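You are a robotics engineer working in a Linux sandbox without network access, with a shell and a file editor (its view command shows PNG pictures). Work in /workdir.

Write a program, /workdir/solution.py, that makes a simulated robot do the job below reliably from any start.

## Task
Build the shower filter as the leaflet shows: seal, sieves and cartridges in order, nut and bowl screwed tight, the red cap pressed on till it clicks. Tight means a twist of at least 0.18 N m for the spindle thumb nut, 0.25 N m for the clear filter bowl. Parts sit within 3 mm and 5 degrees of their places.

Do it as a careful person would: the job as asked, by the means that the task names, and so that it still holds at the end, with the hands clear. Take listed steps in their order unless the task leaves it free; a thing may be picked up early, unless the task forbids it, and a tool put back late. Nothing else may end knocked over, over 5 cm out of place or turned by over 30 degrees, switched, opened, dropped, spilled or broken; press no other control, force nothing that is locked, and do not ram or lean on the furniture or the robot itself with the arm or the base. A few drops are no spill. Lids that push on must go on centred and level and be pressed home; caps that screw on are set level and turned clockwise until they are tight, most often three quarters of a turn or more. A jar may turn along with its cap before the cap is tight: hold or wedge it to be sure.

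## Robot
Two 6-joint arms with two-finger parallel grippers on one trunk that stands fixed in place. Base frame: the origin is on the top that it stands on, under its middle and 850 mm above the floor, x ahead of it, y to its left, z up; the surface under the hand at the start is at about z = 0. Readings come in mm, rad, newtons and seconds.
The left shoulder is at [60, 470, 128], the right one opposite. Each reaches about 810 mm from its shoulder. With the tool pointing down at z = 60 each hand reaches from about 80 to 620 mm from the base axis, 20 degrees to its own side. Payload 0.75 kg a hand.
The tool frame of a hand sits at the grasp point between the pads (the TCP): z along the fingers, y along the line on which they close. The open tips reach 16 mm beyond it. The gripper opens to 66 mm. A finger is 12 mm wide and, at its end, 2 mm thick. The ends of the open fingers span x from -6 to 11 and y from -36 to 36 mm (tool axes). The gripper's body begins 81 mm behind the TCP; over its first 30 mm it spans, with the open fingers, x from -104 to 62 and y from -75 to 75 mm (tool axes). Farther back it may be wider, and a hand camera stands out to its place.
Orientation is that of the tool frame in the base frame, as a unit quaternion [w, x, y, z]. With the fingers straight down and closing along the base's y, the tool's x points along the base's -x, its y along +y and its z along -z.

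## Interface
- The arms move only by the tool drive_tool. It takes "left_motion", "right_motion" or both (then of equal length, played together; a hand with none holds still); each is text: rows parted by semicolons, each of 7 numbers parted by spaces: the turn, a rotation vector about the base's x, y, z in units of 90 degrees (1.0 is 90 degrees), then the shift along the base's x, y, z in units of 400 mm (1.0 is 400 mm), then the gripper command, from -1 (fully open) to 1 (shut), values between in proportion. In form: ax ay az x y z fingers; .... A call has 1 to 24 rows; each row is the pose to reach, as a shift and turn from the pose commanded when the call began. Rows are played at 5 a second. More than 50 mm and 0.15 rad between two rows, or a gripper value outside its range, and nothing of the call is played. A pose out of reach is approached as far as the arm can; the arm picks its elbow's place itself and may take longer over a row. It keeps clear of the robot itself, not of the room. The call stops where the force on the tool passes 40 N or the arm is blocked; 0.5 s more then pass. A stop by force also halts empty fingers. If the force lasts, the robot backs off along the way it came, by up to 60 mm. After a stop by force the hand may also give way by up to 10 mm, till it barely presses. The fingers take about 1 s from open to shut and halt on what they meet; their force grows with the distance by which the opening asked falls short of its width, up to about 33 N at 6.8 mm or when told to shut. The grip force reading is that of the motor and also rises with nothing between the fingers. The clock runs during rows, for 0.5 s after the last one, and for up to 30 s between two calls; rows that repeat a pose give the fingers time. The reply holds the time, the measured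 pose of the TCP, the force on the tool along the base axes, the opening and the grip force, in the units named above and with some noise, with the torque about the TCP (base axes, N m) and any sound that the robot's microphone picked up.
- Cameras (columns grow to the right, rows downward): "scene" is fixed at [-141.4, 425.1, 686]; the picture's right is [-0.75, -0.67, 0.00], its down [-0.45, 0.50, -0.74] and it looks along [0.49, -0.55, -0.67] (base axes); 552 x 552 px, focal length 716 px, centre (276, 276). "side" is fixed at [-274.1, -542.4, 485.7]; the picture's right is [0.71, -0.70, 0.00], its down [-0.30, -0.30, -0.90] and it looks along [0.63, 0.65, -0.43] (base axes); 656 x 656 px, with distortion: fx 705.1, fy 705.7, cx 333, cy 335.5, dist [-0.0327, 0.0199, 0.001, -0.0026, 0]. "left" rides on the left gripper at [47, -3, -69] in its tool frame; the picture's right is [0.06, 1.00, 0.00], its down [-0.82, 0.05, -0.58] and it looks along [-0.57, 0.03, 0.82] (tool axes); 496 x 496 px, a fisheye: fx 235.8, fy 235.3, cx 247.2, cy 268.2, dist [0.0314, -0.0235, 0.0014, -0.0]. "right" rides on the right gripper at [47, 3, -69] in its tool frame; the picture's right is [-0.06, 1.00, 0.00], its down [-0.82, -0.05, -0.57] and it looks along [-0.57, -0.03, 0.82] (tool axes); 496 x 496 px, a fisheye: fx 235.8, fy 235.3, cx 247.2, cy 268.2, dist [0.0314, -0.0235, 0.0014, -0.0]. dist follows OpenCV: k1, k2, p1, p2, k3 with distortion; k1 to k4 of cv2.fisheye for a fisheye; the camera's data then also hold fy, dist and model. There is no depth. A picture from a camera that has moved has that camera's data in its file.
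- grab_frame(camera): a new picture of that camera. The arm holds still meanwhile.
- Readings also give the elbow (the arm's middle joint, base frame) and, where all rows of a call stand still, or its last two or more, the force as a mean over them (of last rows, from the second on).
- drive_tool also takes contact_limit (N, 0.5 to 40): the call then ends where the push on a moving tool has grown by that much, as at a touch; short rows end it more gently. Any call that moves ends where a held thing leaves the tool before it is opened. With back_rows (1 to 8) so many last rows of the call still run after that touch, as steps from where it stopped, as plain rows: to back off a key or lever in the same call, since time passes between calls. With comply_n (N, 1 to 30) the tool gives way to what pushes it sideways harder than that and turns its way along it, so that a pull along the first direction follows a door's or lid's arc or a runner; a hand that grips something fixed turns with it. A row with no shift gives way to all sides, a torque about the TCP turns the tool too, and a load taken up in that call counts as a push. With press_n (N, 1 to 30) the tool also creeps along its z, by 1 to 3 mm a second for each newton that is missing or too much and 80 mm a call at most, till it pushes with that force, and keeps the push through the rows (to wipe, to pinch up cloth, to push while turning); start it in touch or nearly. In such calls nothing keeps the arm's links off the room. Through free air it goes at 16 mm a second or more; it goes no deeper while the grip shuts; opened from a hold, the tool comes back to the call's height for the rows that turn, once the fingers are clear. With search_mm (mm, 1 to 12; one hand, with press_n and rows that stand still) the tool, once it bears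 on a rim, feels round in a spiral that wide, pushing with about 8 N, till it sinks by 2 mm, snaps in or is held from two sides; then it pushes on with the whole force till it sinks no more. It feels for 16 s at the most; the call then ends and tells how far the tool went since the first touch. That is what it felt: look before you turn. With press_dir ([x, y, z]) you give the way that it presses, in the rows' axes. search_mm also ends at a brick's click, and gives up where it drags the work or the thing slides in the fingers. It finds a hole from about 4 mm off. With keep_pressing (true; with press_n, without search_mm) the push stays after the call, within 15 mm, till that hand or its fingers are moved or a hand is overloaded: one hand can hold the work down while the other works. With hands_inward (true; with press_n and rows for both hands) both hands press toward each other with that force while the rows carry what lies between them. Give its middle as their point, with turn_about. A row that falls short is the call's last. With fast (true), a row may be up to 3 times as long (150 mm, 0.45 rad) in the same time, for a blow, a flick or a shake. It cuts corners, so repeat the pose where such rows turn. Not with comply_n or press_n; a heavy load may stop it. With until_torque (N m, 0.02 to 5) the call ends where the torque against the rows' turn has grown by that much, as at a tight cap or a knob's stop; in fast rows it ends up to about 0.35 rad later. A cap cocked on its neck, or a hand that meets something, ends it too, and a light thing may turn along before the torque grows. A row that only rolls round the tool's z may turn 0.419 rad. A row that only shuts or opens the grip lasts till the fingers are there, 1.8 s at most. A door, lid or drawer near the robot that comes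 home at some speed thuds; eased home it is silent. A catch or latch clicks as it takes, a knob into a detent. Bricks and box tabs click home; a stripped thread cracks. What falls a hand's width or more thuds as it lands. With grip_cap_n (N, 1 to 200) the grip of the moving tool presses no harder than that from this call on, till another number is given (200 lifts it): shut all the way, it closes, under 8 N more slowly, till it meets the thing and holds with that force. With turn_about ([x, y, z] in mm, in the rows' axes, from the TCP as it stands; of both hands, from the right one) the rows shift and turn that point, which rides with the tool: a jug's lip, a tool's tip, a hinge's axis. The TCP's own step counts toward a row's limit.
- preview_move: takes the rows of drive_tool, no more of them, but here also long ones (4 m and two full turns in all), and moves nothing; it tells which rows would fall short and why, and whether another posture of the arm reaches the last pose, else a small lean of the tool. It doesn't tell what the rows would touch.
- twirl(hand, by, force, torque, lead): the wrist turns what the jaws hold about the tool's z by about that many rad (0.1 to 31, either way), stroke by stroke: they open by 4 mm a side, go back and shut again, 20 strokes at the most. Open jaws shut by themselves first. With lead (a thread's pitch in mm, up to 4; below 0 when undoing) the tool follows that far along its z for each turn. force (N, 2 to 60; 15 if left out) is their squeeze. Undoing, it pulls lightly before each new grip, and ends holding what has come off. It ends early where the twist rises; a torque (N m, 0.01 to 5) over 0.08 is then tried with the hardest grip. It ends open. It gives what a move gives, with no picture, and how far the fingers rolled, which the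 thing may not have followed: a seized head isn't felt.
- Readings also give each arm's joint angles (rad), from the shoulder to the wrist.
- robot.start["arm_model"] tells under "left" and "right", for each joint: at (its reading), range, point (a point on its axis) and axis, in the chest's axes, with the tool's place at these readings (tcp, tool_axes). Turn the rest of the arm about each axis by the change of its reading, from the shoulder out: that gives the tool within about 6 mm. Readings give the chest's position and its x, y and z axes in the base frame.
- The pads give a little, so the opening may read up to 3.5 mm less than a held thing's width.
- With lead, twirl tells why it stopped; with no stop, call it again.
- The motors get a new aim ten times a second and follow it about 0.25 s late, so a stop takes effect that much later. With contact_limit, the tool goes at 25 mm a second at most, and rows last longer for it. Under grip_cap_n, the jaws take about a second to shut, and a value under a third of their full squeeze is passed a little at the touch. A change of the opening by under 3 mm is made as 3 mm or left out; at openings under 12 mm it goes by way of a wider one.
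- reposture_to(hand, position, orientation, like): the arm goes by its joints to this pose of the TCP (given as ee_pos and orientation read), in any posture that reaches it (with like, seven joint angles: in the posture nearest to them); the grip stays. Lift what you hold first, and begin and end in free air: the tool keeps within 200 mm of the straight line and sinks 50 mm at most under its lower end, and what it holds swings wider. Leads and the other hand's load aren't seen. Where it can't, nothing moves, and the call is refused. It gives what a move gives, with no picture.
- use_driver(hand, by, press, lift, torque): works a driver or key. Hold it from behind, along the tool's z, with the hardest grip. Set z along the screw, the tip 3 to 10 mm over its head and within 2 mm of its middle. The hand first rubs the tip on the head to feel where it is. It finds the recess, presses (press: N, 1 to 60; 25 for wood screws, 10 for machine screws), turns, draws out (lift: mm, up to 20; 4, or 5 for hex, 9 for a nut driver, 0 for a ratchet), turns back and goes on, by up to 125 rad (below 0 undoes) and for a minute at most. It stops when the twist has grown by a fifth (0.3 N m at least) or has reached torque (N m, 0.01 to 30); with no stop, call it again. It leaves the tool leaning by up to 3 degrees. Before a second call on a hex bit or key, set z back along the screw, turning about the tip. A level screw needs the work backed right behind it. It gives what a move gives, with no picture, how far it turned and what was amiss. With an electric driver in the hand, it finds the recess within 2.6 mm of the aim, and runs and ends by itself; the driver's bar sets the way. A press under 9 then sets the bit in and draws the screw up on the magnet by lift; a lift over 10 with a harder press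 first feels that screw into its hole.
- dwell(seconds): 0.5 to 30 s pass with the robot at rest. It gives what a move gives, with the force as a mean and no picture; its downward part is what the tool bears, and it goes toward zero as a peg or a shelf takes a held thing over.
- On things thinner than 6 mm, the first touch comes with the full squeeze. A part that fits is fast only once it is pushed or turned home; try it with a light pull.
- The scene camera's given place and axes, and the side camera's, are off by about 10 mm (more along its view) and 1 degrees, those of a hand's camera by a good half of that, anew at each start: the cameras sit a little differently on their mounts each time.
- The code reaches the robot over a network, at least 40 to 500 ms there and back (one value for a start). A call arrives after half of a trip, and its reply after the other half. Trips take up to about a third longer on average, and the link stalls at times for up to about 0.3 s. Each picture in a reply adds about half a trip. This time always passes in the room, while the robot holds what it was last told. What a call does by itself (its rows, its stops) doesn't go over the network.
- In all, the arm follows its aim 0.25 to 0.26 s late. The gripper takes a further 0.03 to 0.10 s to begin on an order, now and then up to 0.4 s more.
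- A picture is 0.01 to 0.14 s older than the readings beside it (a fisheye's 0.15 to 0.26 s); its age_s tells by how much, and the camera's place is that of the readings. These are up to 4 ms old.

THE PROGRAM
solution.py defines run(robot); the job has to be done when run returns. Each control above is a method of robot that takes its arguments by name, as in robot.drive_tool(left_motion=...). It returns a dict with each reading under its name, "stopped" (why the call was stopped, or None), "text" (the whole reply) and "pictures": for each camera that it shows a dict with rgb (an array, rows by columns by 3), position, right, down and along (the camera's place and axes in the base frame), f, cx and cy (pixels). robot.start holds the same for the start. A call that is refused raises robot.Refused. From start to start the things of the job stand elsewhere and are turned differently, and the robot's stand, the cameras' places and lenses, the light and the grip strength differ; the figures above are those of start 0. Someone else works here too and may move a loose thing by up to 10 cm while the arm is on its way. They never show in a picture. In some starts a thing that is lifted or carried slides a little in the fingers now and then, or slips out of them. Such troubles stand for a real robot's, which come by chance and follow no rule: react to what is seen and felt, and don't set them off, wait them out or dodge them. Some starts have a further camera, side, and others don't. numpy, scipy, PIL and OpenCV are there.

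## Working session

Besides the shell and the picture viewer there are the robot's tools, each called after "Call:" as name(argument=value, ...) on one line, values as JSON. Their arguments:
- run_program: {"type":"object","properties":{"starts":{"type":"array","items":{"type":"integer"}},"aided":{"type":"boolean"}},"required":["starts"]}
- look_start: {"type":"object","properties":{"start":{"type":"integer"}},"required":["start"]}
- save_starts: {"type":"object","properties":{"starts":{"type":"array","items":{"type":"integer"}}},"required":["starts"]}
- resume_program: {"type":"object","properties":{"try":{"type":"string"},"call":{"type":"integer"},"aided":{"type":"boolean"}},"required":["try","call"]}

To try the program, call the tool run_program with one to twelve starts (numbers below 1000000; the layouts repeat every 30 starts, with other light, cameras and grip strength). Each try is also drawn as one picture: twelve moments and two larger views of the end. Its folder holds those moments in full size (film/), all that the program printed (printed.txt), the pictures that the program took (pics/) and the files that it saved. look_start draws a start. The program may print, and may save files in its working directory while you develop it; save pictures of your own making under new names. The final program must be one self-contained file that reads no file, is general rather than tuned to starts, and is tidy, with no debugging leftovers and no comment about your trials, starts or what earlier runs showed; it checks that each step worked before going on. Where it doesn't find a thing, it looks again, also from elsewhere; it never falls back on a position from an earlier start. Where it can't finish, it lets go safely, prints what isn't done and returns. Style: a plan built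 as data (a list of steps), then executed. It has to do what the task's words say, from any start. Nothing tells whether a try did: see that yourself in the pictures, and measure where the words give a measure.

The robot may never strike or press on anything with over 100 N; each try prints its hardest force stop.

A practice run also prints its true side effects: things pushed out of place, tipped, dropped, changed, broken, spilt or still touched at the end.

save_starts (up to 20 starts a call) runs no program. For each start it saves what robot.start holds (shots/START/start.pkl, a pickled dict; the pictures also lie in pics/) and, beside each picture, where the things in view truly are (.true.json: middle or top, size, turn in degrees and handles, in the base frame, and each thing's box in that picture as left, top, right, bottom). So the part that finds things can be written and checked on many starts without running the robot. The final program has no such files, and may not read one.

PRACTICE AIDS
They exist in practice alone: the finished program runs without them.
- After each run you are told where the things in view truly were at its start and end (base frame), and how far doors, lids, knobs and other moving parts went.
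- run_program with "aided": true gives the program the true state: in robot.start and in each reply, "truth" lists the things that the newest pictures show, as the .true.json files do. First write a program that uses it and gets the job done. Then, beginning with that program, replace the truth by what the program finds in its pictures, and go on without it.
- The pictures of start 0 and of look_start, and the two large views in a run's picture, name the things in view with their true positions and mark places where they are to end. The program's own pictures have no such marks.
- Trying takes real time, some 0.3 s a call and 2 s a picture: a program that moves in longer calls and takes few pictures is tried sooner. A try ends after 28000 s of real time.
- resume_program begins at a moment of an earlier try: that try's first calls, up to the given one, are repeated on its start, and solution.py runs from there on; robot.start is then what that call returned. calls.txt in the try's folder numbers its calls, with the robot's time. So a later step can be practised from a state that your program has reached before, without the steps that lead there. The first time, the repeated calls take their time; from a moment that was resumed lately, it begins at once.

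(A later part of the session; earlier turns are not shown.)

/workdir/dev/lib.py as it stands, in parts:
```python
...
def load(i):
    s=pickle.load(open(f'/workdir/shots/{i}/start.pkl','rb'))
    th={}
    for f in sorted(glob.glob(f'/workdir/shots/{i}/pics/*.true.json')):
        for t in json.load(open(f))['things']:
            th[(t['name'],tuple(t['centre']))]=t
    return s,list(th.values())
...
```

```bash
cd /workdir; grep -h "twists" runs/04[01]_start*/out.txt | cut -c1-400
```

```text
  twists 0.32 [0.12, 0.13, 0.17, 0.16, 0.16, 0.22, 0.24, 0.23, 0.23, 0.2, 0.22, 0.18, 0.14, 0.17, 0.17, -0.03, -0.03, 0.0, 0.04, 0.02, 0.08, 0.15, 0.16, 0.21, 0.19, 0.27, 0.26, 0.3, 0.33, 0.29, 0.3, 0.33, 0.37] 
  twists 0.435 [0.16, 0.34, 0.42, 0.47, 0.49] 
  twists 0.30500000000000005 [0.07, 0.14, 0.18, 0.17, 0.21, 0.17, 0.23, 0.25, 0.23, 0.25, 0.24, 0.28, 0.23, 0.24, 0.24, 0.2, 0.18, 0.22, 0.18, 0.14, 0.14, 0.12, 0.06, 0.08, 0.01, 0.04, 0.01, -0.02, -0.01, 0.1, 0.13, 0.16, 0.28, 0.28, 0.33, 0.3, 0.37] 
  twists 0.43 [0.2, 0.4, 0.37, 0.47, 0.46] 
  twists 0.31000000000000005 [0.19, 0.18, 0.17, 0.17, 0.18, 0.21, 0.22, 0.23, 0.22, 0.24, 0.28, 0.29, 0.29, 0.29, 0.23, 0.33, 0.36, 0.23, 0.23, 0.37, 0.39] 
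  twists 0.43 [0.08, 0.29, 0.32, 0.38, 0.41, 0.47, 0.47] 
  twists 0.32 [-0.06, -0.04, -0.03, -0.06, -0.04, -0.05, 0.04, 0.04, 0.11, 0.11, 0.13, 0.15, 0.14, 0.15, 0.18, 0.17, 0.19, 0.22, 0.2, 0.21, 0.26, 0.25, 0.28, 0.24, 0.26, 0.3, 0.3, 0.31, 0.31, 0.27, 0.33, 0.36, 0.34] 
  twists 0.42 [0.27, 0.28, 0.35, 0.45, 0.59] 
  twists 0.32 [0.0, 0.04, 0.12, 0.16, 0.18, 0.19, 0.21, 0.21, 0.19, 0.23, 0.22, 0.21, 0.24, 0.29, 0.29, 0.26, 0.32, 0.33, 0.31, 0.38] 
  twists 0.42 [0.21, 0.34, 0.53, 0.55] 
  twists 0.32 [0.19, 0.16, 0.2, 0.16, 0.22, 0.19, 0.25, 0.22, 0.25, 0.3, 0.28, 0.34, 0.31, 0.33] 
  twists 0.445 [0.2, 0.37, 0.5, 0.64] 
  twists 0.32 [0.16, 0.11, 0.14, 0.15, 0.25, 0.23, 0.22, 0.23, 0.24, 0.28, 0.32, 0.32, 0.29, 0.33, 0.34, 0.33] 
  twists 0.44 [0.26, 0.28, 0.53, 0.55] 
  twists 0.31000000000000005 [0.13, 0.18, 0.19, 0.18, 0.21, 0.22, 0.25, 0.22, 0.31, 0.28, 0.35] 
  twists 0.425 [0.09, 0.12, 0.15, 0.23, 0.26, 0.29, 0.28, 0.34, 0.33, 0.39, 0.41, 0.37, 0.42, 0.32, 0.38, 0.5, 0.5] 
  twists 0.32 [0.15, 0.13, 0.2, 0.16, 0.21, 0.19, 0.22, 0.23, 0.2, 0.22, 0.31, 0.31, 0.34, 0.31, 0.33] 
  twists 0.445 [0.16, 0.34, 0.31, 0.33, 0.32, 0.35, 0.36, 0.43, 0.48, 0.55] 
  twists 0.32 [-0.05, -0.04, -0.01, 0.01, -0.03, -0.03, 0.02, 0.09, 0.09, 0.09, 0.12, 0.15, 0.15, 0.16, 0.13, 0.14, 0.19, 0.19, 0.2, 0.18, 0.23, 0.23, 0.27, 0.25, 0.27, 0.3, 0.28, 0.3, 0.26, 0.31, 0.31, 0.35] 
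  twists 0.43 [0.2, 0.28, 0.34, 0.33, 0.33, 0.44, 0.45, 0.44] 
  twists 0.32 [0.17, 0.13, 0.18, 0.15, 0.16, 0.18, 0.2, 0.2, 0.2, 0.24, 0.23, 0.02, 0.06, 0.05, 0.01, 0.02, 0.05, 0.05, 0.06, 0.08, 0.12, 0.14, 0.13, 0.13, 0.16, 0.2, 0.2, 0.19, 0.23, 0.25, 0.26, 0.21, 0.28, 0.31, 0.27, 0.31, 0.31, 0.34, 0.35] 
  twists 0.44 [0.07, 0.08, 0.09, 0.16, 0.39, 0.53, 0.61] 
  twists 0.31000000000000005 [-0.08, -0.06, -0.02, -0.04, -0.09, -0.03, 0.05, 0.08, 0.09, 0.09, 0.15, 0.16, 0.18, 0.17, 0.2, 0.19, 0.2, 0.22, 0.24, 0.24, 0.25, 0.28, 0.27, 0.26, 0.31, 0.28, 0.26, 0.29, 0.35, 0.18, 0.28, 0.32, 0.34] 
  twists 0.43 [0.21, 0.35, 0.46, 0.52] 
  twists 0.31000000000000005 [0.14, 0.17, 0.15, 0.16, 0.17, 0.21, 0.22, 0.24, 0.19, 0.24, 0.23, 0.25, 0.3, 0.2, 0.29, 0.3, 0.29, 0.3, 0.27, 0.32, 0.31, 0.3, 0.25, 0.26, 0.28, 0.24, 0.24, 0.25, 0.31, 0.27, 0.25, 0.25, 0.25, 0.19, 0.21, 0.25, 0.24, 0.0, 0.14, 0.2, 0.04, 0.19, 0.18, 0.19, 0.18] 
  twists 0.31500000000000006 [0.18, 0.17, 0.19, 0.16, 0.15, 0.14, 0.17, 0.14, 0.12, -0.01, 0.04, 0.02, 0.03, 0.05, 0.04, 0.05, 0.05, 0.05, 0.1, 0.15, 0.14, 0.19, 0.21, 0.24, 0.23, 0.23, 0.25, 0.25, 0.26, 0.26, 0.27, 0.27, 0.28, 0.29, 0.29, 0.26, 0.25, 0.29, 0.24, 0.25, 0.23, 0.25, 0.28, 0.2, 0.21] 
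  twists 0.31500000000000006 [0.21, 0.18, 0.29, 0.27, 0.25, 0.26, 0.25, 0.27, 0.26, 0.2, 0.23, 0.17, 0.25, 0.24, 0.08, 0.12, 0.02, 0.0, 0.06, 0.02, 0.06, 0.07, 0.08, 0.09, 0.17, 0.11, 0.14, 0.18, 0.15, 0.2, 0.19, 0.19, 0.21, 0.09, 0.14, 0.17, 0.27, 0.27, 0.28, 0.27, 0.24, 0.28, 0.4, 0.37] 
  twists 0.43 [0.14, 0.3, 0.31, 0.42, 0.37, 0.28, 0.24, 0.2, 0.29, 0.48, 0.51, 0.52] 
  twists 0.33 [0.11, 0.1, 0.13, 0.12, 0.13, 0.12, 0.14, 0.11, 0.15, 0.18, 0.17, 0.17, 0.16, 0.14, 0.17, 0.15, 0.16, 0.13, 0.11, 0.08, 0.09, 0.07, 0.0, 0.03, -0.01, -0.05, -0.06, -0.04, 0.03, 0.11, 0.17, 0.19, 0.21, 0.27, 0.24, 0.23, 0.28, 0.29, 0.35, 0.3, 0.33, 0.38] 
  twists 0.435 [0.17, 0.27, 0.31, 0.42, 0.45, 0.57] 
  twists 0.33 [0.14, 0.18, 0.18, 0.19, 0.2, 0.19, 0.25, 0.22, 0.24, 0.26, 0.28, 0.25, 0.22, 0.21, 0.18, 0.24, 0.18, 0.16, 0.19, 0.18, 0.17, 0.14, 0.1, 0.13, 0.09, 0.09, 0.1, -0.03, -0.02, 0.03, -0.01, 0.06, 0.08, 0.13, 0.16, 0.21, 0.2, 0.26, 0.28, 0.3, 0.3, 0.33, 0.36, 0.3, 0.33] 
  twists 0.31500000000000006 [-0.08, 0.07, 0.1, 0.14, 0.17, 0.23, 0.3, 0.28, 0.31, 0.34, 0.35] 
  twists 0.425 [0.26, 0.37, 0.24, 0.26, 0.25, 0.14, 0.29, 0.3, 0.38, 0.5, 0.58] 
  twists 0.32 [0.16, 0.18, 0.15, 0.19, 0.21, 0.24, 0.22, 0.23, 0.23, 0.24, 0.25, 0.3, 0.3, 0.32, 0.35] 
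  twists 0.42 [0.23, 0.28, 0.31, 0.32, 0.36, 0.37, 0.42, 0.36, 0.39, 0.42, 0.47] 
  twists 0.33 [0.01, 0.04, -0.04, 0.01, -0.02, 0.05, 0.08, 0.14, 0.12, 0.14, 0.16, 0.19, 0.2, 0.19, 0.2, 0.21, 0.24, 0.24, 0.24, 0.3, 0.27, 0.22, 0.28, 0.24, 0.3, 0.31, 0.35, 0.31, 0.34] 
  twists 0.445 [0.15, 0.19, 0.23, 0.28, 0.33, 0.51, 0.61] 
  twists 0.32 [0.06, 0.08, -0.03, 0.03, 0.03, 0.06, 0.09, 0.09, 0.07, 0.09, 0.14, 0.07, 0.13, 0.13, 0.13, 0.1, 0.1, 0.1, 0.15, 0.13, 0.16, 0.15, 0.21, 0.21, 0.16, 0.19, 0.17, 0.2, 0.23, 0.25, 0.26, 0.27, 0.28, 0.29, 0.29, 0.32, 0.34, 0.38] 
  twists 0.43 [0.19, 0.29, 0.27, 0.33, 0.38, 0.42, 0.45, 0.47] 
  twists 0.32 [0.13, 0.14, 0.21, 0.19, 0.19, 0.2, 0.22, 0.25, 0.25, 0.32, 0.31, 0.27, 0.27, 0.34, 0.35, 0.33] 
  twists 0.44 [0.25, 0.31, 0.39, 0.39, 0.39, 0.19, 0.3, 0.33, 0.43, 0.49, 0.61] 
```

```bash
cd /workdir; cat > dev/wr.py <<'EOF'
import pickle,sys,numpy as np
log=pickle.load(open(sys.argv[1]+'/log.pkl','rb'))
a,b=int(sys.argv[2]),int(sys.argv[3])
for i in range(a,b):
    n,kw,o=log[i]
    if 'right_ee_pos' not in o: print(i,n); continue
    print(i,n[:5],'q6 %.3f'%o['right_joint angles'][6],'pos',np.round(o['right_ee_pos'],1),'w',o['right_gripper_width'],o['right_grip_force'],'F',o['right_contact_force'],'M',o['right_moment'],'| L',np.round(o['left_ee_pos'],1),o['left_gripper_width'],o['left_contact_force'],o['left_moment'],(o['stopped'] or '')[:60], o.get('heard') or '')
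EOF
python3 dev/wr.py runs/041_start113 522 630
```

```text
522 drive q6 -1.253 pos [278.1 -44.8 147.9] w 24.6 10.9 F [-0.7, 0.0, 0.3] M [0.02, -0.05, 0.0] | L [304.6  -2.7  27.8] 23.7 [0.5, -0.2, -0.9] [0.04, -0.03, 0.02]  
523 drive q6 1.070 pos [278.  -45.  147.6] w 24.3 11.8 F [1.3, 1.9, 4.3] M [-0.17, 0.08, -0.11] | L [304.6  -2.7  27.8] 23.7 [0.1, -0.5, -0.4] [0.04, 0.04, 0.0] stopped in row 18 (right hand): the torque grew by the amoun 
524 drive q6 1.065 pos [277.9 -45.  147.5] w 24.3 11.6 F [1.9, 3.2, 6.4] M [0.0, 0.11, -0.04] | L [304.6  -2.7  27.8] 23.7 [0.4, 0.8, 0.2] [0.03, -0.04, 0.07]  
525 drive q6 1.059 pos [277.3 -45.  147.4] w 42.4 0.0 F [0.3, 0.8, -0.1] M [0.04, -0.02, 0.0] | L [304.6  -2.7  27.8] 23.7 [0.3, 0.1, 0.5] [0.1, 0.01, -0.04]  
526 drive q6 -1.239 pos [277.3 -45.1 142.7] w 42.4 0.1 F [1.3, 1.5, 0.5] M [-0.01, 0.05, -0.05] | L [304.6  -2.8  27.8] 23.7 [0.3, 0.1, -0.4] [0.04, 0.01, -0.05]  
527 drive q6 -1.272 pos [278.4 -45.5 143.4] w 42.4 0.0 F [-0.5, -0.9, -0.2] M [0.1, -0.07, 0.0] | L [304.6  -2.8  27.8] 23.7 [0.4, 0.7, 0.5] [0.06, 0.02, 0.0]  
528 drive q6 -1.269 pos [278.6 -45.4 147.2] w 42.4 0.0 F [0.2, 0.5, 2.1] M [-0.09, 0.08, 0.02] | L [304.6  -2.8  27.8] 23.7 [0.0, 1.0, 0.1] [0.04, 0.03, -0.03]  
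529 drive q6 -1.274 pos [278.9 -44.8 146.5] w 42.4 0.1 F [0.9, 3.2, 1.8] M [-0.11, 0.0, -0.02] | L [304.6  -2.8  27.8] 23.7 [-0.5, 0.6, 0.2] [0.05, -0.07, -0.05]  
530 drive q6 -1.274 pos [278.8 -44.4 146.2] w 24.2 19.5 F [-0.4, 0.6, 3.8] M [-0.06, 0.1, 0.01] | L [304.7  -2.7  27.7] 23.7 [-0.7, 0.2, 0.7] [0.02, -0.05, 0.02]  
531 drive q6 -1.272 pos [278.7 -44.4 146.2] w 24.2 20.2 F [0.3, 1.7, 4.7] M [-0.03, 0.0, 0.14] | L [304.8  -2.7  27.7] 23.7 [0.0, 1.5, 0.1] [0.05, 0.04, -0.11]  
532 drive q6 -1.255 pos [278.5 -44.6 146.1] w 24.2 20.5 F [2.6, 2.8, 6.3] M [-0.06, -0.01, 0.17] | L [304.7  -2.7  27.7] 23.7 [0.4, 1.0, -0.4] [0.05, 0.06, -0.11]  
533 drive q6 -1.237 pos [278.5 -45.5 146.1] w 24.2 20.2 F [2.3, 3.2, 6.9] M [-0.03, 0.04, 0.15] | L [304.7  -2.7  27.7] 23.7 [-0.5, -0.1, 0.2] [0.08, 0.0, -0.1]  
534 drive q6 -1.215 pos [278.4 -45.6 146.1] w 24.2 20.2 F [2.3, 1.9, 3.1] M [-0.09, -0.02, 0.16] | L [304.7  -2.7  27.8] 23.7 [0.3, 0.9, 0.0] [0.04, 0.02, -0.1]  
535 drive q6 -1.194 pos [278.4 -45.6 146.1] w 24.2 20.4 F [1.1, 1.7, 2.8] M [-0.04, -0.01, 0.17] | L [304.7  -2.7  27.8] 23.7 [-0.1, 0.4, 0.0] [0.06, -0.01, -0.12]  
536 drive q6 -1.178 pos [278.4 -45.6 146.1] w 24.2 20.1 F [1.6, 1.9, 2.4] M [-0.09, -0.02, 0.21] | L [304.7  -2.7  27.8] 23.7 [0.6, 1.2, -0.2] [0.03, 0.05, -0.13]  
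537 drive q6 -1.157 pos [278.4 -45.7 146.1] w 24.2 19.6 F [-0.4, -1.8, 1.1] M [0.03, -0.08, 0.22] | L [304.8  -2.7  27.8] 23.7 [1.4, 0.6, 0.0] [0.03, 0.02, -0.12]  
538 drive q6 -1.138 pos [278.4 -45.6 146.1] w 24.2 20.3 F [0.6, -0.1, 0.8] M [-0.01, -0.08, 0.24] | L [304.8  -2.7  27.8] 23.7 [1.1, -0.6, -0.1] [0.06, 0.03, -0.12]  
539 drive q6 -1.117 pos [278.3 -45.5 146.1] w 24.2 19.6 F [1.0, 1.6, 2.6] M [-0.1, 0.01, 0.19] | L [304.8  -2.7  27.8] 23.7 [0.8, -0.5, -1.0] [0.01, 0.07, -0.13]  
540 drive q6 -1.096 pos [278.2 -45.7 146.1] w 24.2 19.9 F [-1.4, -2.3, -0.4] M [0.2, -0.14, 0.24] | L [304.9  -2.8  27.8] 23.7 [0.3, -0.4, 0.1] [0.05, 0.01, -0.18]  
541 drive q6 -1.077 pos [278.1 -45.6 146.1] w 24.2 20.2 F [2.7, 1.5, 1.6] M [-0.17, 0.13, 0.23] | L [304.9  -2.8  27.8] 23.7 [1.0, -0.8, 0.0] [0.01, 0.04, -0.12]  
542 drive q6 -1.058 pos [278.1 -45.6 146.1] w 24.2 19.7 F [2.1, 1.3, 2.5] M [-0.1, 0.13, 0.25] | L [304.9  -2.8  27.8] 23.7 [0.3, 0.2, 0.8] [0.02, 0.01, -0.15]  
543 drive q6 -1.040 pos [278.  -45.6 146.1] w 24.2 20.1 F [1.7, 2.8, 3.0] M [-0.12, 0.14, 0.3] | L [304.9  -2.8  27.8] 23.7 [-0.2, -1.2, -0.7] [-0.03, 0.02, -0.14]  
544 drive q6 -1.021 pos [277.7 -46.  145.9] w 24.2 20.4 F [-2.0, -2.5, 0.6] M [0.24, -0.19, 0.2] | L [304.9  -3.   27.9] 23.7 [1.1, -1.0, 0.5] [0.03, -0.03, -0.12]  
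545 drive q6 -1.004 pos [277.4 -45.9 145.9] w 24.2 20.7 F [2.0, 2.0, 0.5] M [-0.07, -0.01, 0.29] | L [304.9  -3.   27.9] 23.7 [0.7, -0.8, 0.4] [-0.01, 0.03, -0.14]  
546 drive q6 -0.986 pos [277.4 -45.9 145.9] w 24.3 19.8 F [1.7, 1.7, 0.2] M [-0.08, 0.05, 0.3] | L [304.9  -3.   27.9] 23.7 [0.7, -1.0, -0.2] [0.01, 0.05, -0.18]  
547 drive q6 -0.963 pos [277.5 -45.9 145.9] w 24.3 20.3 F [0.3, 0.7, -0.1] M [-0.1, 0.08, 0.29] | L [305.   -3.   27.9] 23.7 [0.6, -1.2, 0.1] [-0.02, 0.04, -0.16]  
548 drive q6 -0.948 pos [277.5 -45.9 145.9] w 24.3 19.7 F [1.3, 0.9, -0.1] M [-0.08, 0.06, 0.3] | L [305.   -3.   27.8] 23.7 [1.6, -1.0, 1.1] [-0.02, 0.05, -0.18]  
549 drive q6 -0.922 pos [277.4 -45.8 145.9] w 24.3 20.0 F [-1.6, -0.5, 1.0] M [0.01, 0.05, 0.27] | L [305.   -3.   27.8] 23.7 [1.1, -0.9, -0.6] [0.01, 0.0, -0.17]  
550 drive q6 -0.908 pos [277.4 -45.7 145.9] w 24.3 20.1 F [-0.8, 0.7, -0.1] M [-0.01, -0.11, 0.32] | L [305.1  -3.   27.8] 23.7 [2.1, 0.1, 0.2] [0.01, 0.03, -0.17]  
551 drive q6 -0.885 pos [277.3 -45.6 145.9] w 24.3 19.7 F [-0.8, 0.5, -0.7] M [-0.05, 0.07, 0.31] | L [305.1  -3.   27.8] 23.7 [3.2, -3.2, -0.7] [0.01, 0.03, -0.17]  
552 drive q6 -0.862 pos [277.2 -45.5 145.9] w 24.3 19.8 F [-1.0, -1.2, -0.3] M [0.0, -0.04, 0.3] | L [305.   -2.6  27.9] 23.7 [2.4, -1.5, -0.5] [0.01, 0.03, -0.21]  
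553 drive q6 -0.845 pos [277.  -45.3 146.1] w 24.5 20.2 F [-1.2, -0.8, 0.3] M [0.02, -0.05, 0.25] | L [305.   -2.6  27.9] 23.7 [1.3, -1.3, 0.3] [-0.01, -0.02, -0.19]  
554 drive q6 -0.820 pos [277.  -45.3 146.1] w 24.5 20.1 F [-0.4, -0.7, -0.3] M [-0.06, -0.01, 0.26] | L [305.1  -2.6  27.9] 23.7 [2.6, -1.4, -0.5] [-0.02, 0.03, -0.17]  
555 drive q6 -0.805 pos [276.9 -45.3 146.1] w 24.5 20.0 F [-0.9, -0.8, 1.0] M [-0.03, 0.0, 0.28] | L [305.1  -2.5  27.9] 23.7 [0.8, -0.9, 0.1] [-0.01, 0.01, -0.2]  
556 drive q6 -0.780 pos [276.7 -45.7 146.1] w 24.6 19.9 F [-1.8, -2.9, -0.4] M [0.17, -0.19, 0.24] | L [305.1  -2.6  28. ] 23.7 [1.5, -0.6, 2.0] [0.03, -0.04, -0.17]  
557 drive q6 -0.761 pos [276.6 -45.8 146.1] w 24.6 20.2 F [-0.9, -0.1, -0.2] M [-0.03, -0.02, 0.24] | L [305.   -2.6  28. ] 23.7 [1.4, -1.0, 0.1] [0.01, 0.06, -0.16]  
558 drive q6 -0.744 pos [276.6 -45.8 146.1] w 24.6 20.2 F [-0.4, 1.2, 0.1] M [-0.13, 0.04, 0.25] | L [305.   -2.6  27.9] 23.7 [0.9, -1.8, -0.7] [-0.04, -0.02, -0.17]  
559 drive q6 -0.724 pos [276.7 -45.8 146.1] w 24.8 19.7 F [-1.1, -0.1, 0.7] M [-0.06, 0.04, 0.31] | L [305.   -2.5  27.9] 23.7 [1.5, -1.1, 0.0] [0.03, 0.0, -0.19]  
560 drive q6 -0.700 pos [276.6 -45.8 146.1] w 25.0 20.6 F [-1.1, -1.0, 2.0] M [-0.05, 0.03, 0.27] | L [305.   -2.5  27.8] 23.7 [1.1, -1.3, -0.2] [-0.03, 0.01, -0.19]  
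561 drive q6 -0.684 pos [276.6 -45.8 146.1] w 25.0 20.1 F [-1.5, -1.0, 0.7] M [-0.06, 0.0, 0.25] | L [305.1  -2.5  27.8] 23.7 [0.8, -0.9, 0.4] [-0.01, 0.02, -0.17]  
562 drive q6 -0.663 pos [276.6 -45.7 146.2] w 25.0 20.5 F [-1.8, -3.0, 0.4] M [0.0, -0.01, 0.25] | L [305.1  -2.4  27.8] 23.7 [1.0, -0.9, 0.5] [-0.01, 0.0, -0.19]  
563 drive q6 -0.637 pos [276.6 -45.7 146.2] w 25.0 20.4 F [-0.8, -1.2, 1.5] M [-0.07, 0.04, 0.25] | L [305.2  -2.4  27.8] 23.7 [0.1, -0.9, 1.0] [0.01, 0.0, -0.15]  
564 drive q6 -0.620 pos [276.5 -45.7 146.2] w 25.0 20.0 F [-1.4, -1.0, 0.9] M [-0.04, 0.01, 0.19] | L [305.2  -2.3  27.8] 23.7 [1.3, -0.2, 0.4] [0.0, 0.0, -0.16]  
565 drive q6 -0.602 pos [276.5 -45.7 146.3] w 25.0 20.4 F [-2.3, -3.2, 0.4] M [0.02, -0.03, 0.21] | L [305.2  -2.3  27.8] 23.7 [1.7, -0.4, 0.8] [0.05, 0.0, -0.16]  
566 drive q6 -0.581 pos [276.6 -45.6 146.4] w 25.1 20.0 F [-1.7, -4.2, 1.1] M [0.09, -0.02, 0.25] | L [305.2  -2.3  27.8] 23.7 [0.3, 0.2, 0.5] [0.01, -0.03, -0.16]  
567 drive q6 -0.562 pos [276.6 -45.5 146.4] w 25.1 20.2 F [-2.5, -3.8, -0.4] M [-0.02, 0.04, 0.24] | L [305.2  -2.2  27.8] 23.7 [1.7, -0.3, 0.2] [0.01, 0.04, -0.15]  
568 drive q6 -0.527 pos [276.8 -45.5 146.5] w 24.6 19.7 F [-1.4, -4.1, 0.1] M [0.04, 0.0, 0.0] | L [305.3  -2.1  27.7] 23.7 [-0.1, 0.9, 3.6] [-0.04, -0.05, -0.04]  
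569 drive q6 -0.513 pos [276.9 -45.5 146.6] w 24.3 19.9 F [-2.6, -4.4, 0.3] M [-0.01, -0.03, 0.14] | L [305.3  -2.1  27.7] 23.7 [0.8, -0.2, 0.7] [0.0, 0.02, -0.11]  
570 drive q6 -0.494 pos [277.  -45.5 146.6] w 24.3 19.9 F [-2.5, -3.9, -0.3] M [-0.02, 0.01, 0.2] | L [305.4  -2.3  27.7] 23.7 [1.8, 1.5, 0.0] [-0.02, -0.02, -0.12]  
571 drive q6 -0.464 pos [277.9 -47.2 147.5] w 17.9 19.6 F [-1.5, -4.1, 2.8] M [-0.13, 0.09, 0.04] | L [305.7  -1.5  27.3] 23.7 [0.8, 3.4, 2.6] [-0.01, -0.03, -0.06]  
572 drive q6 -0.459 pos [278.  -47.  147.6] w 17.9 19.9 F [-0.4, -2.4, 2.6] M [-0.1, 0.07, 0.19] | L [305.7  -1.5  27.3] 23.7 [0.6, 1.2, 0.5] [0.02, -0.01, -0.15]  
573 drive q6 -0.435 pos [278.  -47.  147.6] w 17.8 20.1 F [-1.7, -3.3, 0.7] M [-0.06, 0.07, 0.18] | L [305.7  -1.4  27.3] 23.7 [1.8, 2.1, 1.3] [0.06, -0.06, -0.15]  
574 drive q6 -0.422 pos [278.1 -47.  147.7] w 17.8 20.1 F [-1.9, -3.9, -0.1] M [-0.06, 0.03, 0.19] | L [305.7  -1.4  27.3] 23.7 [2.2, 1.8, 0.2] [0.05, 0.0, -0.17]  
575 drive q6 -0.401 pos [278.1 -46.9 147.8] w 17.4 20.1 F [-2.6, -2.7, -0.7] M [-0.09, 0.07, 0.18] | L [305.7  -1.4  27.3] 23.7 [1.4, 1.1, 0.1] [0.02, -0.01, -0.16]  
576 drive q6 -0.400 pos [277.8 -46.7 147.8] w 17.4 20.1 F [-0.9, -3.0, 0.1] M [0.08, 0.13, 0.02] | L [305.7  -1.4  27.3] 23.7 [0.7, 0.7, -0.1] [-0.01, -0.15, -0.04]  
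577 drive q6 -0.408 pos [277.6 -47.4 147.8] w 41.4 0.0 F [-0.2, -1.1, -1.0] M [-0.11, 0.01, -0.02] | L [305.4  -1.9  27.7] 23.7 [0.6, 0.3, -0.1] [0.0, 0.01, 0.0]  
578 drive q6 -1.271 pos [277.7 -46.6 146.6] w 41.4 0.0 F [0.9, 1.6, 0.0] M [-0.08, 0.0, 0.02] | L [305.4  -1.9  27.7] 23.7 [0.5, -0.7, 0.7] [0.0, 0.0, -0.03]  
579 drive q6 -1.267 pos [278.8 -46.  145.4] w 41.4 0.1 F [0.5, 1.1, 2.5] M [-0.14, 0.09, -0.01] | L [305.4  -2.   27.7] 23.7 [1.2, 0.3, 0.2] [0.02, -0.01, 0.03]  
580 drive q6 -1.260 pos [277.4 -44.7 144.9] w 41.4 0.1 F [0.6, 2.3, 2.4] M [-0.09, 0.08, 0.03] | L [305.4  -2.   27.7] 23.7 [0.9, 0.0, -0.7] [-0.01, 0.0, 0.0]  
581 drive q6 -1.269 pos [278.1 -45.1 149.3] w 41.4 0.2 F [0.6, 1.3, 1.3] M [-0.11, 0.1, 0.04] | L [305.4  -2.   27.7] 23.7 [0.5, 0.8, 0.1] [0.0, -0.02, 0.03]  
582 drive q6 -1.262 pos [278.1 -44.2 148.6] w 41.4 0.2 F [0.3, 1.0, 1.8] M [-0.14, 0.07, 0.01] | L [305.4  -2.   27.7] 23.7 [0.0, 0.2, -0.9] [-0.01, 0.0, -0.01]  
583 drive q6 -1.260 pos [278.2 -44.9 147. ] w 41.4 0.0 F [-1.4, -0.9, 0.7] M [-0.03, 0.09, -0.05] | L [305.4  -2.   27.7] 23.7 [0.2, 0.9, 0.2] [0.01, -0.01, -0.01]  
584 drive q6 -1.264 pos [278.8 -44.6 146.3] w 41.4 0.0 F [0.7, 3.0, 1.1] M [-0.1, 0.01, 0.0] | L [305.4  -2.   27.7] 23.7 [1.1, 0.6, 0.7] [-0.04, -0.05, 0.0]  
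585 drive q6 -1.264 pos [278.4 -45.  145.2] w 25.4 10.8 F [1.9, 2.0, 2.9] M [0.04, -0.04, -0.02] | L [305.4  -1.9  27.6] 23.7 [1.1, 1.0, 0.8] [0.04, -0.06, -0.01]  
586 drive q6 -0.946 pos [279.4 -47.7 145.5] w 23.7 11.4 F [1.6, 1.6, 5.2] M [-0.06, 0.05, -0.1] | L [305.4  -1.8  27.6] 23.7 [-1.2, 1.8, -0.7] [0.04, -0.03, 0.11] stopped in row 4 (right hand): the torque grew by the amount 
587 drive q6 -0.949 pos [279.4 -48.4 145.3] w 23.7 10.8 F [-2.6, -2.1, -0.2] M [0.17, -0.07, 0.02] | L [305.4  -1.8  27.6] 23.7 [-0.7, 0.0, 0.2] [0.04, 0.02, -0.02]  
588 drive q6 -0.949 pos [279.5 -49.6 145.4] w 41.8 0.0 F [-1.6, -1.8, -1.1] M [0.13, -0.03, 0.01] | L [305.4  -1.9  27.7] 23.7 [0.1, 1.7, 0.6] [-0.04, 0.13, -0.02]  
589 drive q6 -1.251 pos [280.5 -49.6 144.6] w 41.8 0.1 F [0.5, 1.2, 0.8] M [-0.02, -0.01, -0.01] | L [305.4  -1.9  27.7] 23.7 [0.2, 1.3, 1.3] [-0.05, 0.11, -0.07]  
590 drive q6 -1.257 pos [280.5 -48.2 145.6] w 41.8 0.1 F [-0.1, -0.4, 1.5] M [-0.13, 0.1, 0.01] | L [305.4  -1.9  27.7] 23.7 [0.0, 1.0, 0.5] [0.01, 0.15, -0.06]  
591 drive q6 -1.258 pos [278.4 -46.9 146.5] w 41.8 0.1 F [1.0, 1.5, 1.8] M [-0.08, 0.08, 0.03] | L [305.4  -2.   27.7] 23.7 [0.1, 0.9, -0.3] [0.0, 0.15, -0.06]  
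592 drive q6 -1.253 pos [280.6 -46.7 146.9] w 41.8 0.2 F [1.0, -0.3, 1.5] M [-0.05, 0.07, 0.02] | L [305.4  -2.   27.7] 23.7 [-0.7, 0.9, 1.3] [0.02, 0.13, -0.01]  
593 drive q6 -1.262 pos [278.1 -45.8 147.4] w 41.8 0.1 F [1.1, 0.2, 2.0] M [-0.12, 0.07, 0.04] | L [305.4  -2.   27.7] 23.7 [0.3, 1.0, -0.1] [0.02, 0.1, -0.08]  
594 drive q6 -1.260 pos [278.3 -45.3 147. ] w 41.8 0.1 F [0.9, 1.0, 3.1] M [-0.11, 0.11, 0.02] | L [305.4  -2.   27.7] 23.7 [0.2, 0.1, 0.4] [0.07, 0.03, 0.06]  
595 drive q6 -1.262 pos [279.6 -45.6 146.9] w 41.8 0.0 F [1.5, 2.1, 2.1] M [-0.06, 0.1, 0.02] | L [305.4  -2.   27.7] 23.7 [1.6, -1.5, -0.2] [0.08, 0.01, 0.02]  
596 drive q6 -1.262 pos [279.2 -45.9 146.6] w 24.6 20.2 F [-0.4, -1.0, -0.1] M [0.12, -0.06, 0.02] | L [305.4  -2.   27.6] 23.7 [1.7, -2.4, 0.2] [0.09, -0.02, -0.03]  
597 drive q6 -1.248 pos [280.8 -46.8 146.5] w 22.1 19.2 F [3.5, 0.6, 3.4] M [-0.09, 0.07, 0.0] | L [305.4  -1.8  27.6] 23.7 [0.4, 0.1, 0.7] [-0.05, -0.15, 0.06]  
598 drive q6 -1.230 pos [282.2 -47.8 146.4] w 19.2 20.3 F [1.2, -1.9, 0.7] M [0.04, -0.06, -0.01] | L [305.4  -1.7  27.6] 23.7 [1.0, 0.1, 1.8] [-0.03, -0.18, 0.02]  
599 drive q6 -1.210 pos [282.  -48.2 146.4] w 18.9 20.1 F [0.2, -4.1, 0.1] M [0.12, -0.06, 0.02] | L [305.3  -1.7  27.7] 23.7 [-1.1, 1.2, -0.3] [-0.03, -0.14, -0.02]  
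600 drive q6 -1.190 pos [282.1 -48.2 146.4] w 18.4 20.1 F [2.1, -1.4, 4.2] M [-0.18, 0.09, -0.01] | L [305.3  -1.7  27.6] 23.7 [-1.2, 3.0, -0.3] [-0.05, -0.18, 0.03]  
601 drive q6 -1.178 pos [282.2 -48.2 146.4] w 18.2 20.3 F [2.0, -2.1, 3.2] M [-0.21, 0.05, 0.15] | L [305.3  -1.6  27.6] 23.7 [-1.1, 2.9, 0.5] [-0.07, -0.09, -0.05]  
602 drive q6 -1.162 pos [281.8 -48.2 146.5] w 18.2 19.9 F [-0.4, -4.7, -0.2] M [0.07, -0.18, 0.2] | L [305.3  -1.7  27.6] 23.7 [-1.3, 0.7, -0.2] [-0.02, -0.08, -0.09]  
603 drive q6 -1.141 pos [281.7 -47.9 146.6] w 18.1 20.1 F [1.1, -3.2, 3.6] M [-0.12, 0.14, 0.21] | L [305.3  -1.7  27.6] 23.7 [0.3, 2.2, -0.1] [-0.02, -0.07, -0.15]  
604 drive q6 -1.126 pos [281.6 -47.8 146.7] w 18.1 20.1 F [2.3, 0.1, 5.0] M [-0.22, 0.1, 0.21] | L [305.3  -1.6  27.6] 23.7 [-0.1, 2.2, -0.1] [0.0, -0.06, -0.12]  
605 drive q6 -1.112 pos [281.5 -47.8 146.7] w 17.9 20.0 F [1.7, -1.0, 3.1] M [-0.13, 0.0, 0.24] | L [305.3  -1.6  27.6] 23.7 [1.0, 0.6, -0.1] [-0.01, 0.0, -0.14]  
606 drive q6 -1.087 pos [280.9 -48.  146.8] w 17.9 20.0 F [1.3, -2.7, 4.5] M [-0.08, 0.15, 0.23] | L [305.3  -1.6  27.6] 23.7 [-0.6, 2.1, -0.3] [-0.01, -0.02, -0.12]  
607 drive q6 -1.065 pos [280.7 -47.7 146.8] w 17.9 19.7 F [2.0, 0.0, 8.2] M [-0.31, 0.09, 0.26] | L [305.3  -1.6  27.5] 23.7 [0.0, 1.2, -0.3] [-0.01, 0.0, -0.15]  
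608 drive q6 -1.037 pos [279.7 -47.3 147. ] w 17.9 19.5 F [-1.1, -4.6, -0.1] M [0.09, -0.07, 0.18] | L [305.3  -1.5  27.5] 23.7 [-0.5, 1.9, 0.0] [0.03, 0.0, -0.12]  
609 drive q6 -1.025 pos [279.5 -47.2 147. ] w 17.9 19.9 F [-0.7, -3.7, 3.5] M [-0.18, 0.15, 0.27] | L [305.3  -1.5  27.5] 23.7 [-0.5, 1.4, 0.9] [0.04, 0.04, -0.15]  
610 drive q6 -1.011 pos [279.5 -47.  147.1] w 17.9 20.5 F [1.5, -0.3, 6.1] M [-0.3, 0.14, 0.29] | L [305.4  -1.5  27.5] 23.7 [0.3, 0.2, 0.3] [0.02, 0.0, -0.18]  
611 drive q6 -0.991 pos [279.3 -47.1 147. ] w 17.9 19.6 F [-0.9, -3.4, -0.3] M [0.06, -0.05, 0.27] | L [305.4  -1.5  27.4] 23.7 [0.8, 1.0, -0.9] [0.01, 0.03, -0.18]  
612 drive q6 -0.948 pos [279.5 -47.2 147.3] w 13.9 19.5 F [-0.5, -4.4, 6.5] M [0.03, 0.02, -0.07] | L [305.4  -1.2  27.1] 23.7 [-1.3, 1.7, -0.4] [0.0, 0.06, 0.0]  
613 drive q6 -0.920 pos [279.4 -47.8 147.6] w 12.5 20.3 F [-2.6, -6.1, -5.6] M [0.13, -0.16, -0.11] | L [305.5  -1.1  27.1] 23.7 [-0.2, 1.5, 0.7] [-0.01, -0.06, 0.01]  
614 drive q6 -0.913 pos [279.6 -47.7 147.6] w 12.2 20.4 F [0.0, -2.8, 1.1] M [-0.17, 0.01, 0.02] | L [305.5  -1.1  27.1] 23.5 [-0.3, 1.4, 0.4] [0.0, 0.04, -0.03]  
615 drive q6 -0.887 pos [279.7 -47.6 147.7] w 11.5 20.3 F [0.3, -2.3, 3.3] M [-0.05, 0.06, 0.0] | L [305.5  -1.   27. ] 23.5 [-0.1, 1.0, 0.4] [0.03, 0.02, -0.02]  
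616 drive q6 -0.866 pos [279.7 -47.6 147.8] w 11.0 19.9 F [-0.2, -1.9, 2.8] M [-0.08, 0.07, 0.02] | L [305.5  -1.   27. ] 23.5 [0.5, 1.4, 0.4] [0.03, 0.03, -0.02]  
617 drive q6 -0.846 pos [279.7 -47.5 147.9] w 10.7 20.0 F [-0.7, -2.1, 3.3] M [-0.05, 0.05, 0.0] | L [305.6  -0.9  27. ] 23.5 [-0.2, 2.6, 0.4] [0.0, 0.01, 0.01]  
618 drive q6 -0.827 pos [279.7 -47.4 148. ] w 10.4 19.4 F [-0.1, -2.4, 3.7] M [-0.06, 0.07, -0.03] | L [305.6  -0.9  27. ] 23.5 [0.2, 2.3, 0.4] [0.0, 0.04, 0.0]  
619 drive q6 -0.808 pos [279.6 -47.5 148. ] w 9.9 20.3 F [-0.9, -2.6, -0.4] M [0.08, -0.14, -0.02] | L [305.6  -0.9  27. ] 23.5 [-0.6, 2.6, 0.8] [0.0, -0.04, -0.03]  
620 drive q6 -0.791 pos [279.6 -47.5 148.1] w 9.8 20.1 F [0.1, -1.7, 0.4] M [-0.06, 0.06, 0.0] | L [305.6  -0.8  26.9] 23.5 [0.1, 2.0, 0.5] [0.02, 0.0, -0.02]  
621 drive q6 -0.771 pos [279.6 -47.5 148.1] w 9.4 20.1 F [0.0, -1.6, 3.1] M [-0.1, 0.08, 0.02] | L [305.6  -0.8  26.9] 23.5 [-0.6, 1.6, 1.9] [0.0, -0.03, -0.07]  
622 drive q6 -0.754 pos [279.5 -47.6 148.1] w 9.1 19.6 F [-2.4, -6.7, 0.8] M [0.14, -0.1, -0.01] | L [305.7  -0.8  26.9] 23.5 [0.7, 1.5, 0.5] [0.05, -0.03, -0.03]  
623 drive q6 -0.735 pos [279.1 -47.6 148.1] w 9.0 19.7 F [-0.7, -1.8, 3.0] M [-0.12, 0.05, 0.02] | L [305.7  -0.7  26.9] 23.5 [-0.1, 1.9, -0.2] [0.0, 0.06, -0.05]  
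624 drive q6 -0.716 pos [279.1 -47.6 148.1] w 8.6 19.7 F [-0.5, -2.0, 4.2] M [-0.08, 0.04, 0.0] | L [305.7  -0.7  26.9] 23.5 [-0.3, 1.8, -0.2] [0.01, 0.07, -0.07]  
625 drive q6 -0.696 pos [279.2 -47.4 148.2] w 8.5 19.9 F [0.5, -1.8, 6.2] M [-0.15, 0.08, 0.1] | L [305.7  -0.7  26.8] 23.5 [0.5, 2.7, -1.1] [0.01, 0.04, -0.07]  
626 drive q6 -0.677 pos [279.  -47.5 148.2] w 8.3 19.9 F [-2.6, -5.9, 0.0] M [0.12, -0.12, 0.1] | L [305.8  -0.6  26.9] 23.5 [0.3, 1.1, 0.0] [0.09, -0.03, -0.12]  
627 drive q6 -0.648 pos [279.1 -46.7 149. ] w 0.0 13.9 F [-0.2, 1.1, 2.4] M [-0.02, 0.01, 0.0] | L [ 3.059e+02 -1.000e-01  2.610e+01] 23.4 [0.0, 1.5, -0.4] [0.12, -0.03, -0.05] stopped in row 1 (right hand): the held thing left the tool; 
628 drive q6 -0.648 pos [279.4 -45.2 152.7] w 0.0 14.2 F [0.8, 1.9, 5.9] M [-0.15, 0.07, -0.01] | L [ 3.059e+02 -1.000e-01  2.610e+01] 23.4 [0.8, 0.7, -0.5] [0.07, -0.02, -0.02] stopped in row 1 (right hand): the held thing left the tool; 
629 drive q6 -0.648 pos [280.1 -44.  157.2] w 0.0 13.5 F [-0.9, -3.9, -2.3] M [0.06, -0.07, 0.04] | L [ 3.059e+02 -1.000e-01  2.620e+01] 23.4 [-0.6, 2.7, 0.9] [0.02, -0.14, 0.02]  
```

```bash
cd /workdir; cat > dev/wr2.py <<'EOF'
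import pickle,sys,numpy as np,glob,re
np.set_printoptions(precision=2,suppress=True,linewidth=250)
rows=[]
for d in sorted(glob.glob('runs/0[34][0-9]_start*')):
    try: log=pickle.load(open(d+'/log.pkl','rb'))
    except Exception: continue
    for i,(n,kw,o) in enumerate(log):
        if o.get('stopped') and 'torque grew' in o['stopped'] and 22<o['right_gripper_width']<28:
            q0=o['right_joint angles'][6]; w0=o['right_gripper_width']
            for j in range(i+1,min(i+25,len(log))):
                if log[j][1].get('grip_cap_n')==200:
                    oj=log[j][2]; q1=oj['right_joint angles'][6]
                    tw=[];ws=[]
                    for k in range(j+1,min(j+46,len(log))):
                        ok=log[k][2]
                        if 'right_moment' not in ok or ok['right_gripper_width']>30: break
                        tw.append(ok['right_moment'][2]); ws.append(ok['right_gripper_width'])
                    tw=tw[:-1]
                    rows.append(((q0-q1)%(np.pi/4),d[5:],q0-q1,w0,oj['right_gripper_width'],oj['right_grip_force'],len(tw),np.array(tw[:45:3]),np.array(ws[:45:6])))
                    break
            break
for r in sorted(rows,key=lambda r:r[0]): print('%.2f %s back %.2f w %.1f -> %.1f F %.0f n %d'%r[:7],r[7],r[8])
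print(log[0][2]['arm_model']['right']['range'])
EOF
python3 dev/wr2.py
```

```text
0.10 040_start92 back 0.10 w 24.4 -> 24.4 F 33 n 20 [0.   0.16 0.21 0.23 0.24 0.26 0.31] [24.4 24.1 24.1 24.1]
0.13 036_start11 back 0.13 w 24.6 -> 24.9 F 33 n 26 [-0.05 -0.09  0.1   0.22  0.24  0.3   0.28  0.32  0.43] [24.9 24.1 23.8 24.1 24.1]
0.14 038_start39 back 0.92 w 24.4 -> 24.6 F 29 n 26 [-0.02  0.09  0.09  0.18  0.2   0.26  0.28  0.29  0.31] [24.4 24.1 24.1 24.1 24.1]
0.22 035_start10 back 0.22 w 24.6 -> 25.3 F 33 n 25 [ 0.   -0.01  0.02  0.15  0.25  0.25  0.24  0.32  0.36] [25.3 24.3 24.  24.  24. ]
0.22 041_start117 back 1.79 w 24.5 -> 25.2 F 33 n 29 [0.01 0.01 0.08 0.14 0.2  0.21 0.24 0.22 0.3  0.31] [25.1 24.2 24.  24.  24. ]
0.23 040_start91 back 1.80 w 24.5 -> 25.3 F 28 n 33 [-0.06 -0.06  0.04  0.11  0.14  0.17  0.2   0.25  0.26  0.31  0.33] [25.1 24.2 24.  24.  24.1 24.2]
0.24 041_start110 back 1.81 w 24.4 -> 25.2 F 29 n 32 [-0.05  0.01  0.02  0.09  0.15  0.14  0.2   0.23  0.27  0.3   0.31] [25.2 24.4 24.  24.  24.  24. ]
0.25 041_start112 back 0.25 w 24.6 -> 25.4 F 32 n 33 [-0.08 -0.04  0.05  0.09  0.18  0.19  0.24  0.28  0.31  0.29  0.28] [25.4 24.2 24.2 24.2 24.2 24.2]
0.32 040_start105 back 1.89 w 24.3 -> 25.8 F 33 n 33 [ 0.12  0.16  0.24  0.2   0.14 -0.03  0.04  0.15  0.19  0.3   0.3 ] [25.8 25.8 25.5 24.3 23.9 23.9]
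0.33 041_start118 back 1.12 w 25.2 -> 25.6 F 32 n 38 [0.06 0.03 0.09 0.09 0.13 0.1  0.15 0.15 0.16 0.2  0.26 0.29 0.34] [25.6 24.1 24.1 24.1 24.1 24.1 24.1]
0.36 041_start114 back 1.93 w 24.5 -> 25.9 F 32 n 42 [ 0.11  0.12  0.14  0.18  0.16  0.15  0.11  0.07 -0.01 -0.04  0.17  0.27  0.28  0.3 ] [25.9 25.9 25.7 25.6 24.8 24.1 23.9 23.9]
0.37 036_start9 back 0.37 w 25.2 -> 25.2 F 33 n 22 [-0.07  0.02  0.12  0.18  0.24  0.24  0.28  0.34] [24.9 24.1 23.8 24.1]
0.37 041_start111 back 1.94 w 24.4 -> 25.8 F 33 n 39 [0.17 0.15 0.2  0.24 0.06 0.02 0.06 0.14 0.16 0.19 0.26 0.31 0.31] [25.8 25.8 25.2 24.4 24.  24.  24. ]
0.38 040_start107 back 0.38 w 24.5 -> 25.9 F 33 n 37 [ 0.07  0.17  0.23  0.25  0.23  0.2   0.18  0.12  0.01 -0.02  0.13  0.28  0.37] [25.9 25.9 25.9 25.6 24.8 24.1 24.1]
0.43 038_start13 back 2.00 w 24.4 -> 25.9 F 26 n 39 [ 0.16  0.19  0.21  0.18  0.15  0.1   0.03  0.01 -0.07  0.17  0.29  0.26  0.28] [25.9 25.9 25.9 25.5 24.3 24.1 24.1]
0.52 041_start115 back 2.09 w 24.6 -> 25.8 F 22 n 44 [ 0.14  0.19  0.25  0.26  0.22  0.24  0.19  0.14  0.09 -0.03 -0.01  0.13  0.2   0.3   0.36] [25.8 25.8 26.  26.  25.8 24.6 24.2 24.2]
0.52 041_start119 back 2.09 w 24.6 -> 25.6 F 32 n 16 [0.13 0.19 0.22 0.32 0.27 0.33] [25.6 25.6 25.6]
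0.55 040_start98 back 2.12 w 24.6 -> 25.2 F 30 n 11 [0.13 0.18 0.25 0.28] [25.2 25.2]
0.62 036_start5 back 2.19 w 24.8 -> 25.4 F 32 n 15 [0.16 0.23 0.25 0.27 0.33] [25.1 25.1 25.4]
0.62 040_start96 back 2.19 w 24.6 -> 24.8 F 33 n 16 [0.16 0.15 0.22 0.28 0.29 0.33] [24.8 24.8 24.8]
0.62 035_start0 back 2.19 w 24.6 -> 24.8 F 33 n 16 [0.1  0.22 0.24 0.27 0.3  0.42] [24.8 24.8 24.8]
0.65 040_start94 back 2.22 w 24.5 -> 24.7 F 33 n 14 [0.19 0.16 0.25 0.3  0.31] [24.7 24.7 24.7]
0.65 036_start0 back 2.23 w 24.6 -> 24.6 F 33 n 20 [0.14 0.18 0.09 0.25 0.21 0.28 0.29] [24.6 24.6 24.6 24.6]
0.65 040_start108 back 2.23 w 24.6 -> 24.6 F 33 n 21 [0.19 0.17 0.22 0.24 0.29 0.33 0.23] [24.6 24.6 24.6 24.6]
0.67 041_start109 back 2.24 w 24.4 -> 24.4 F 31 n 15 [0.15 0.16 0.22 0.22 0.34] [24.4 24.4 24.4]
0.74 041_start116 back 0.74 w 24.6 -> 24.1 F 33 n 15 [0.16 0.19 0.22 0.24 0.3 ] [24.1 24.1 24.1]
0.75 038_start14 back 0.75 w 24.8 -> 24.1 F 33 n 15 [0.14 0.2  0.24 0.33 0.34] [24.1 24.1 24.1]
0.76 038_start16 back 0.76 w 24.6 -> 24.1 F 32 n 20 [0.16 0.18 0.18 0.25 0.27 0.24 0.32] [24.1 24.1 24.1 24.1]
0.77 035_start9 back 2.34 w 24.4 -> 24.1 F 33 n 14 [0.13 0.21 0.23 0.24 0.3 ] [24.1 24.1 24.1]
0.77 041_start113 back 2.34 w 24.3 -> 24.2 F 20 n 44 [0.14 0.16 0.22 0.24 0.3  0.3  0.27 0.3  0.28 0.25 0.25 0.19 0.24 0.2  0.18] [24.2 24.2 24.2 24.3 24.5 25.  25.1 17.8]
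[[-3.05433, 3.05433], [-1.81514, 1.22173], [0.0, 0.0], [0.03491, 3.10669], [-3.05433, 3.05433], [-1.8326, 2.19911], [-3.05433, 3.05433]]
```

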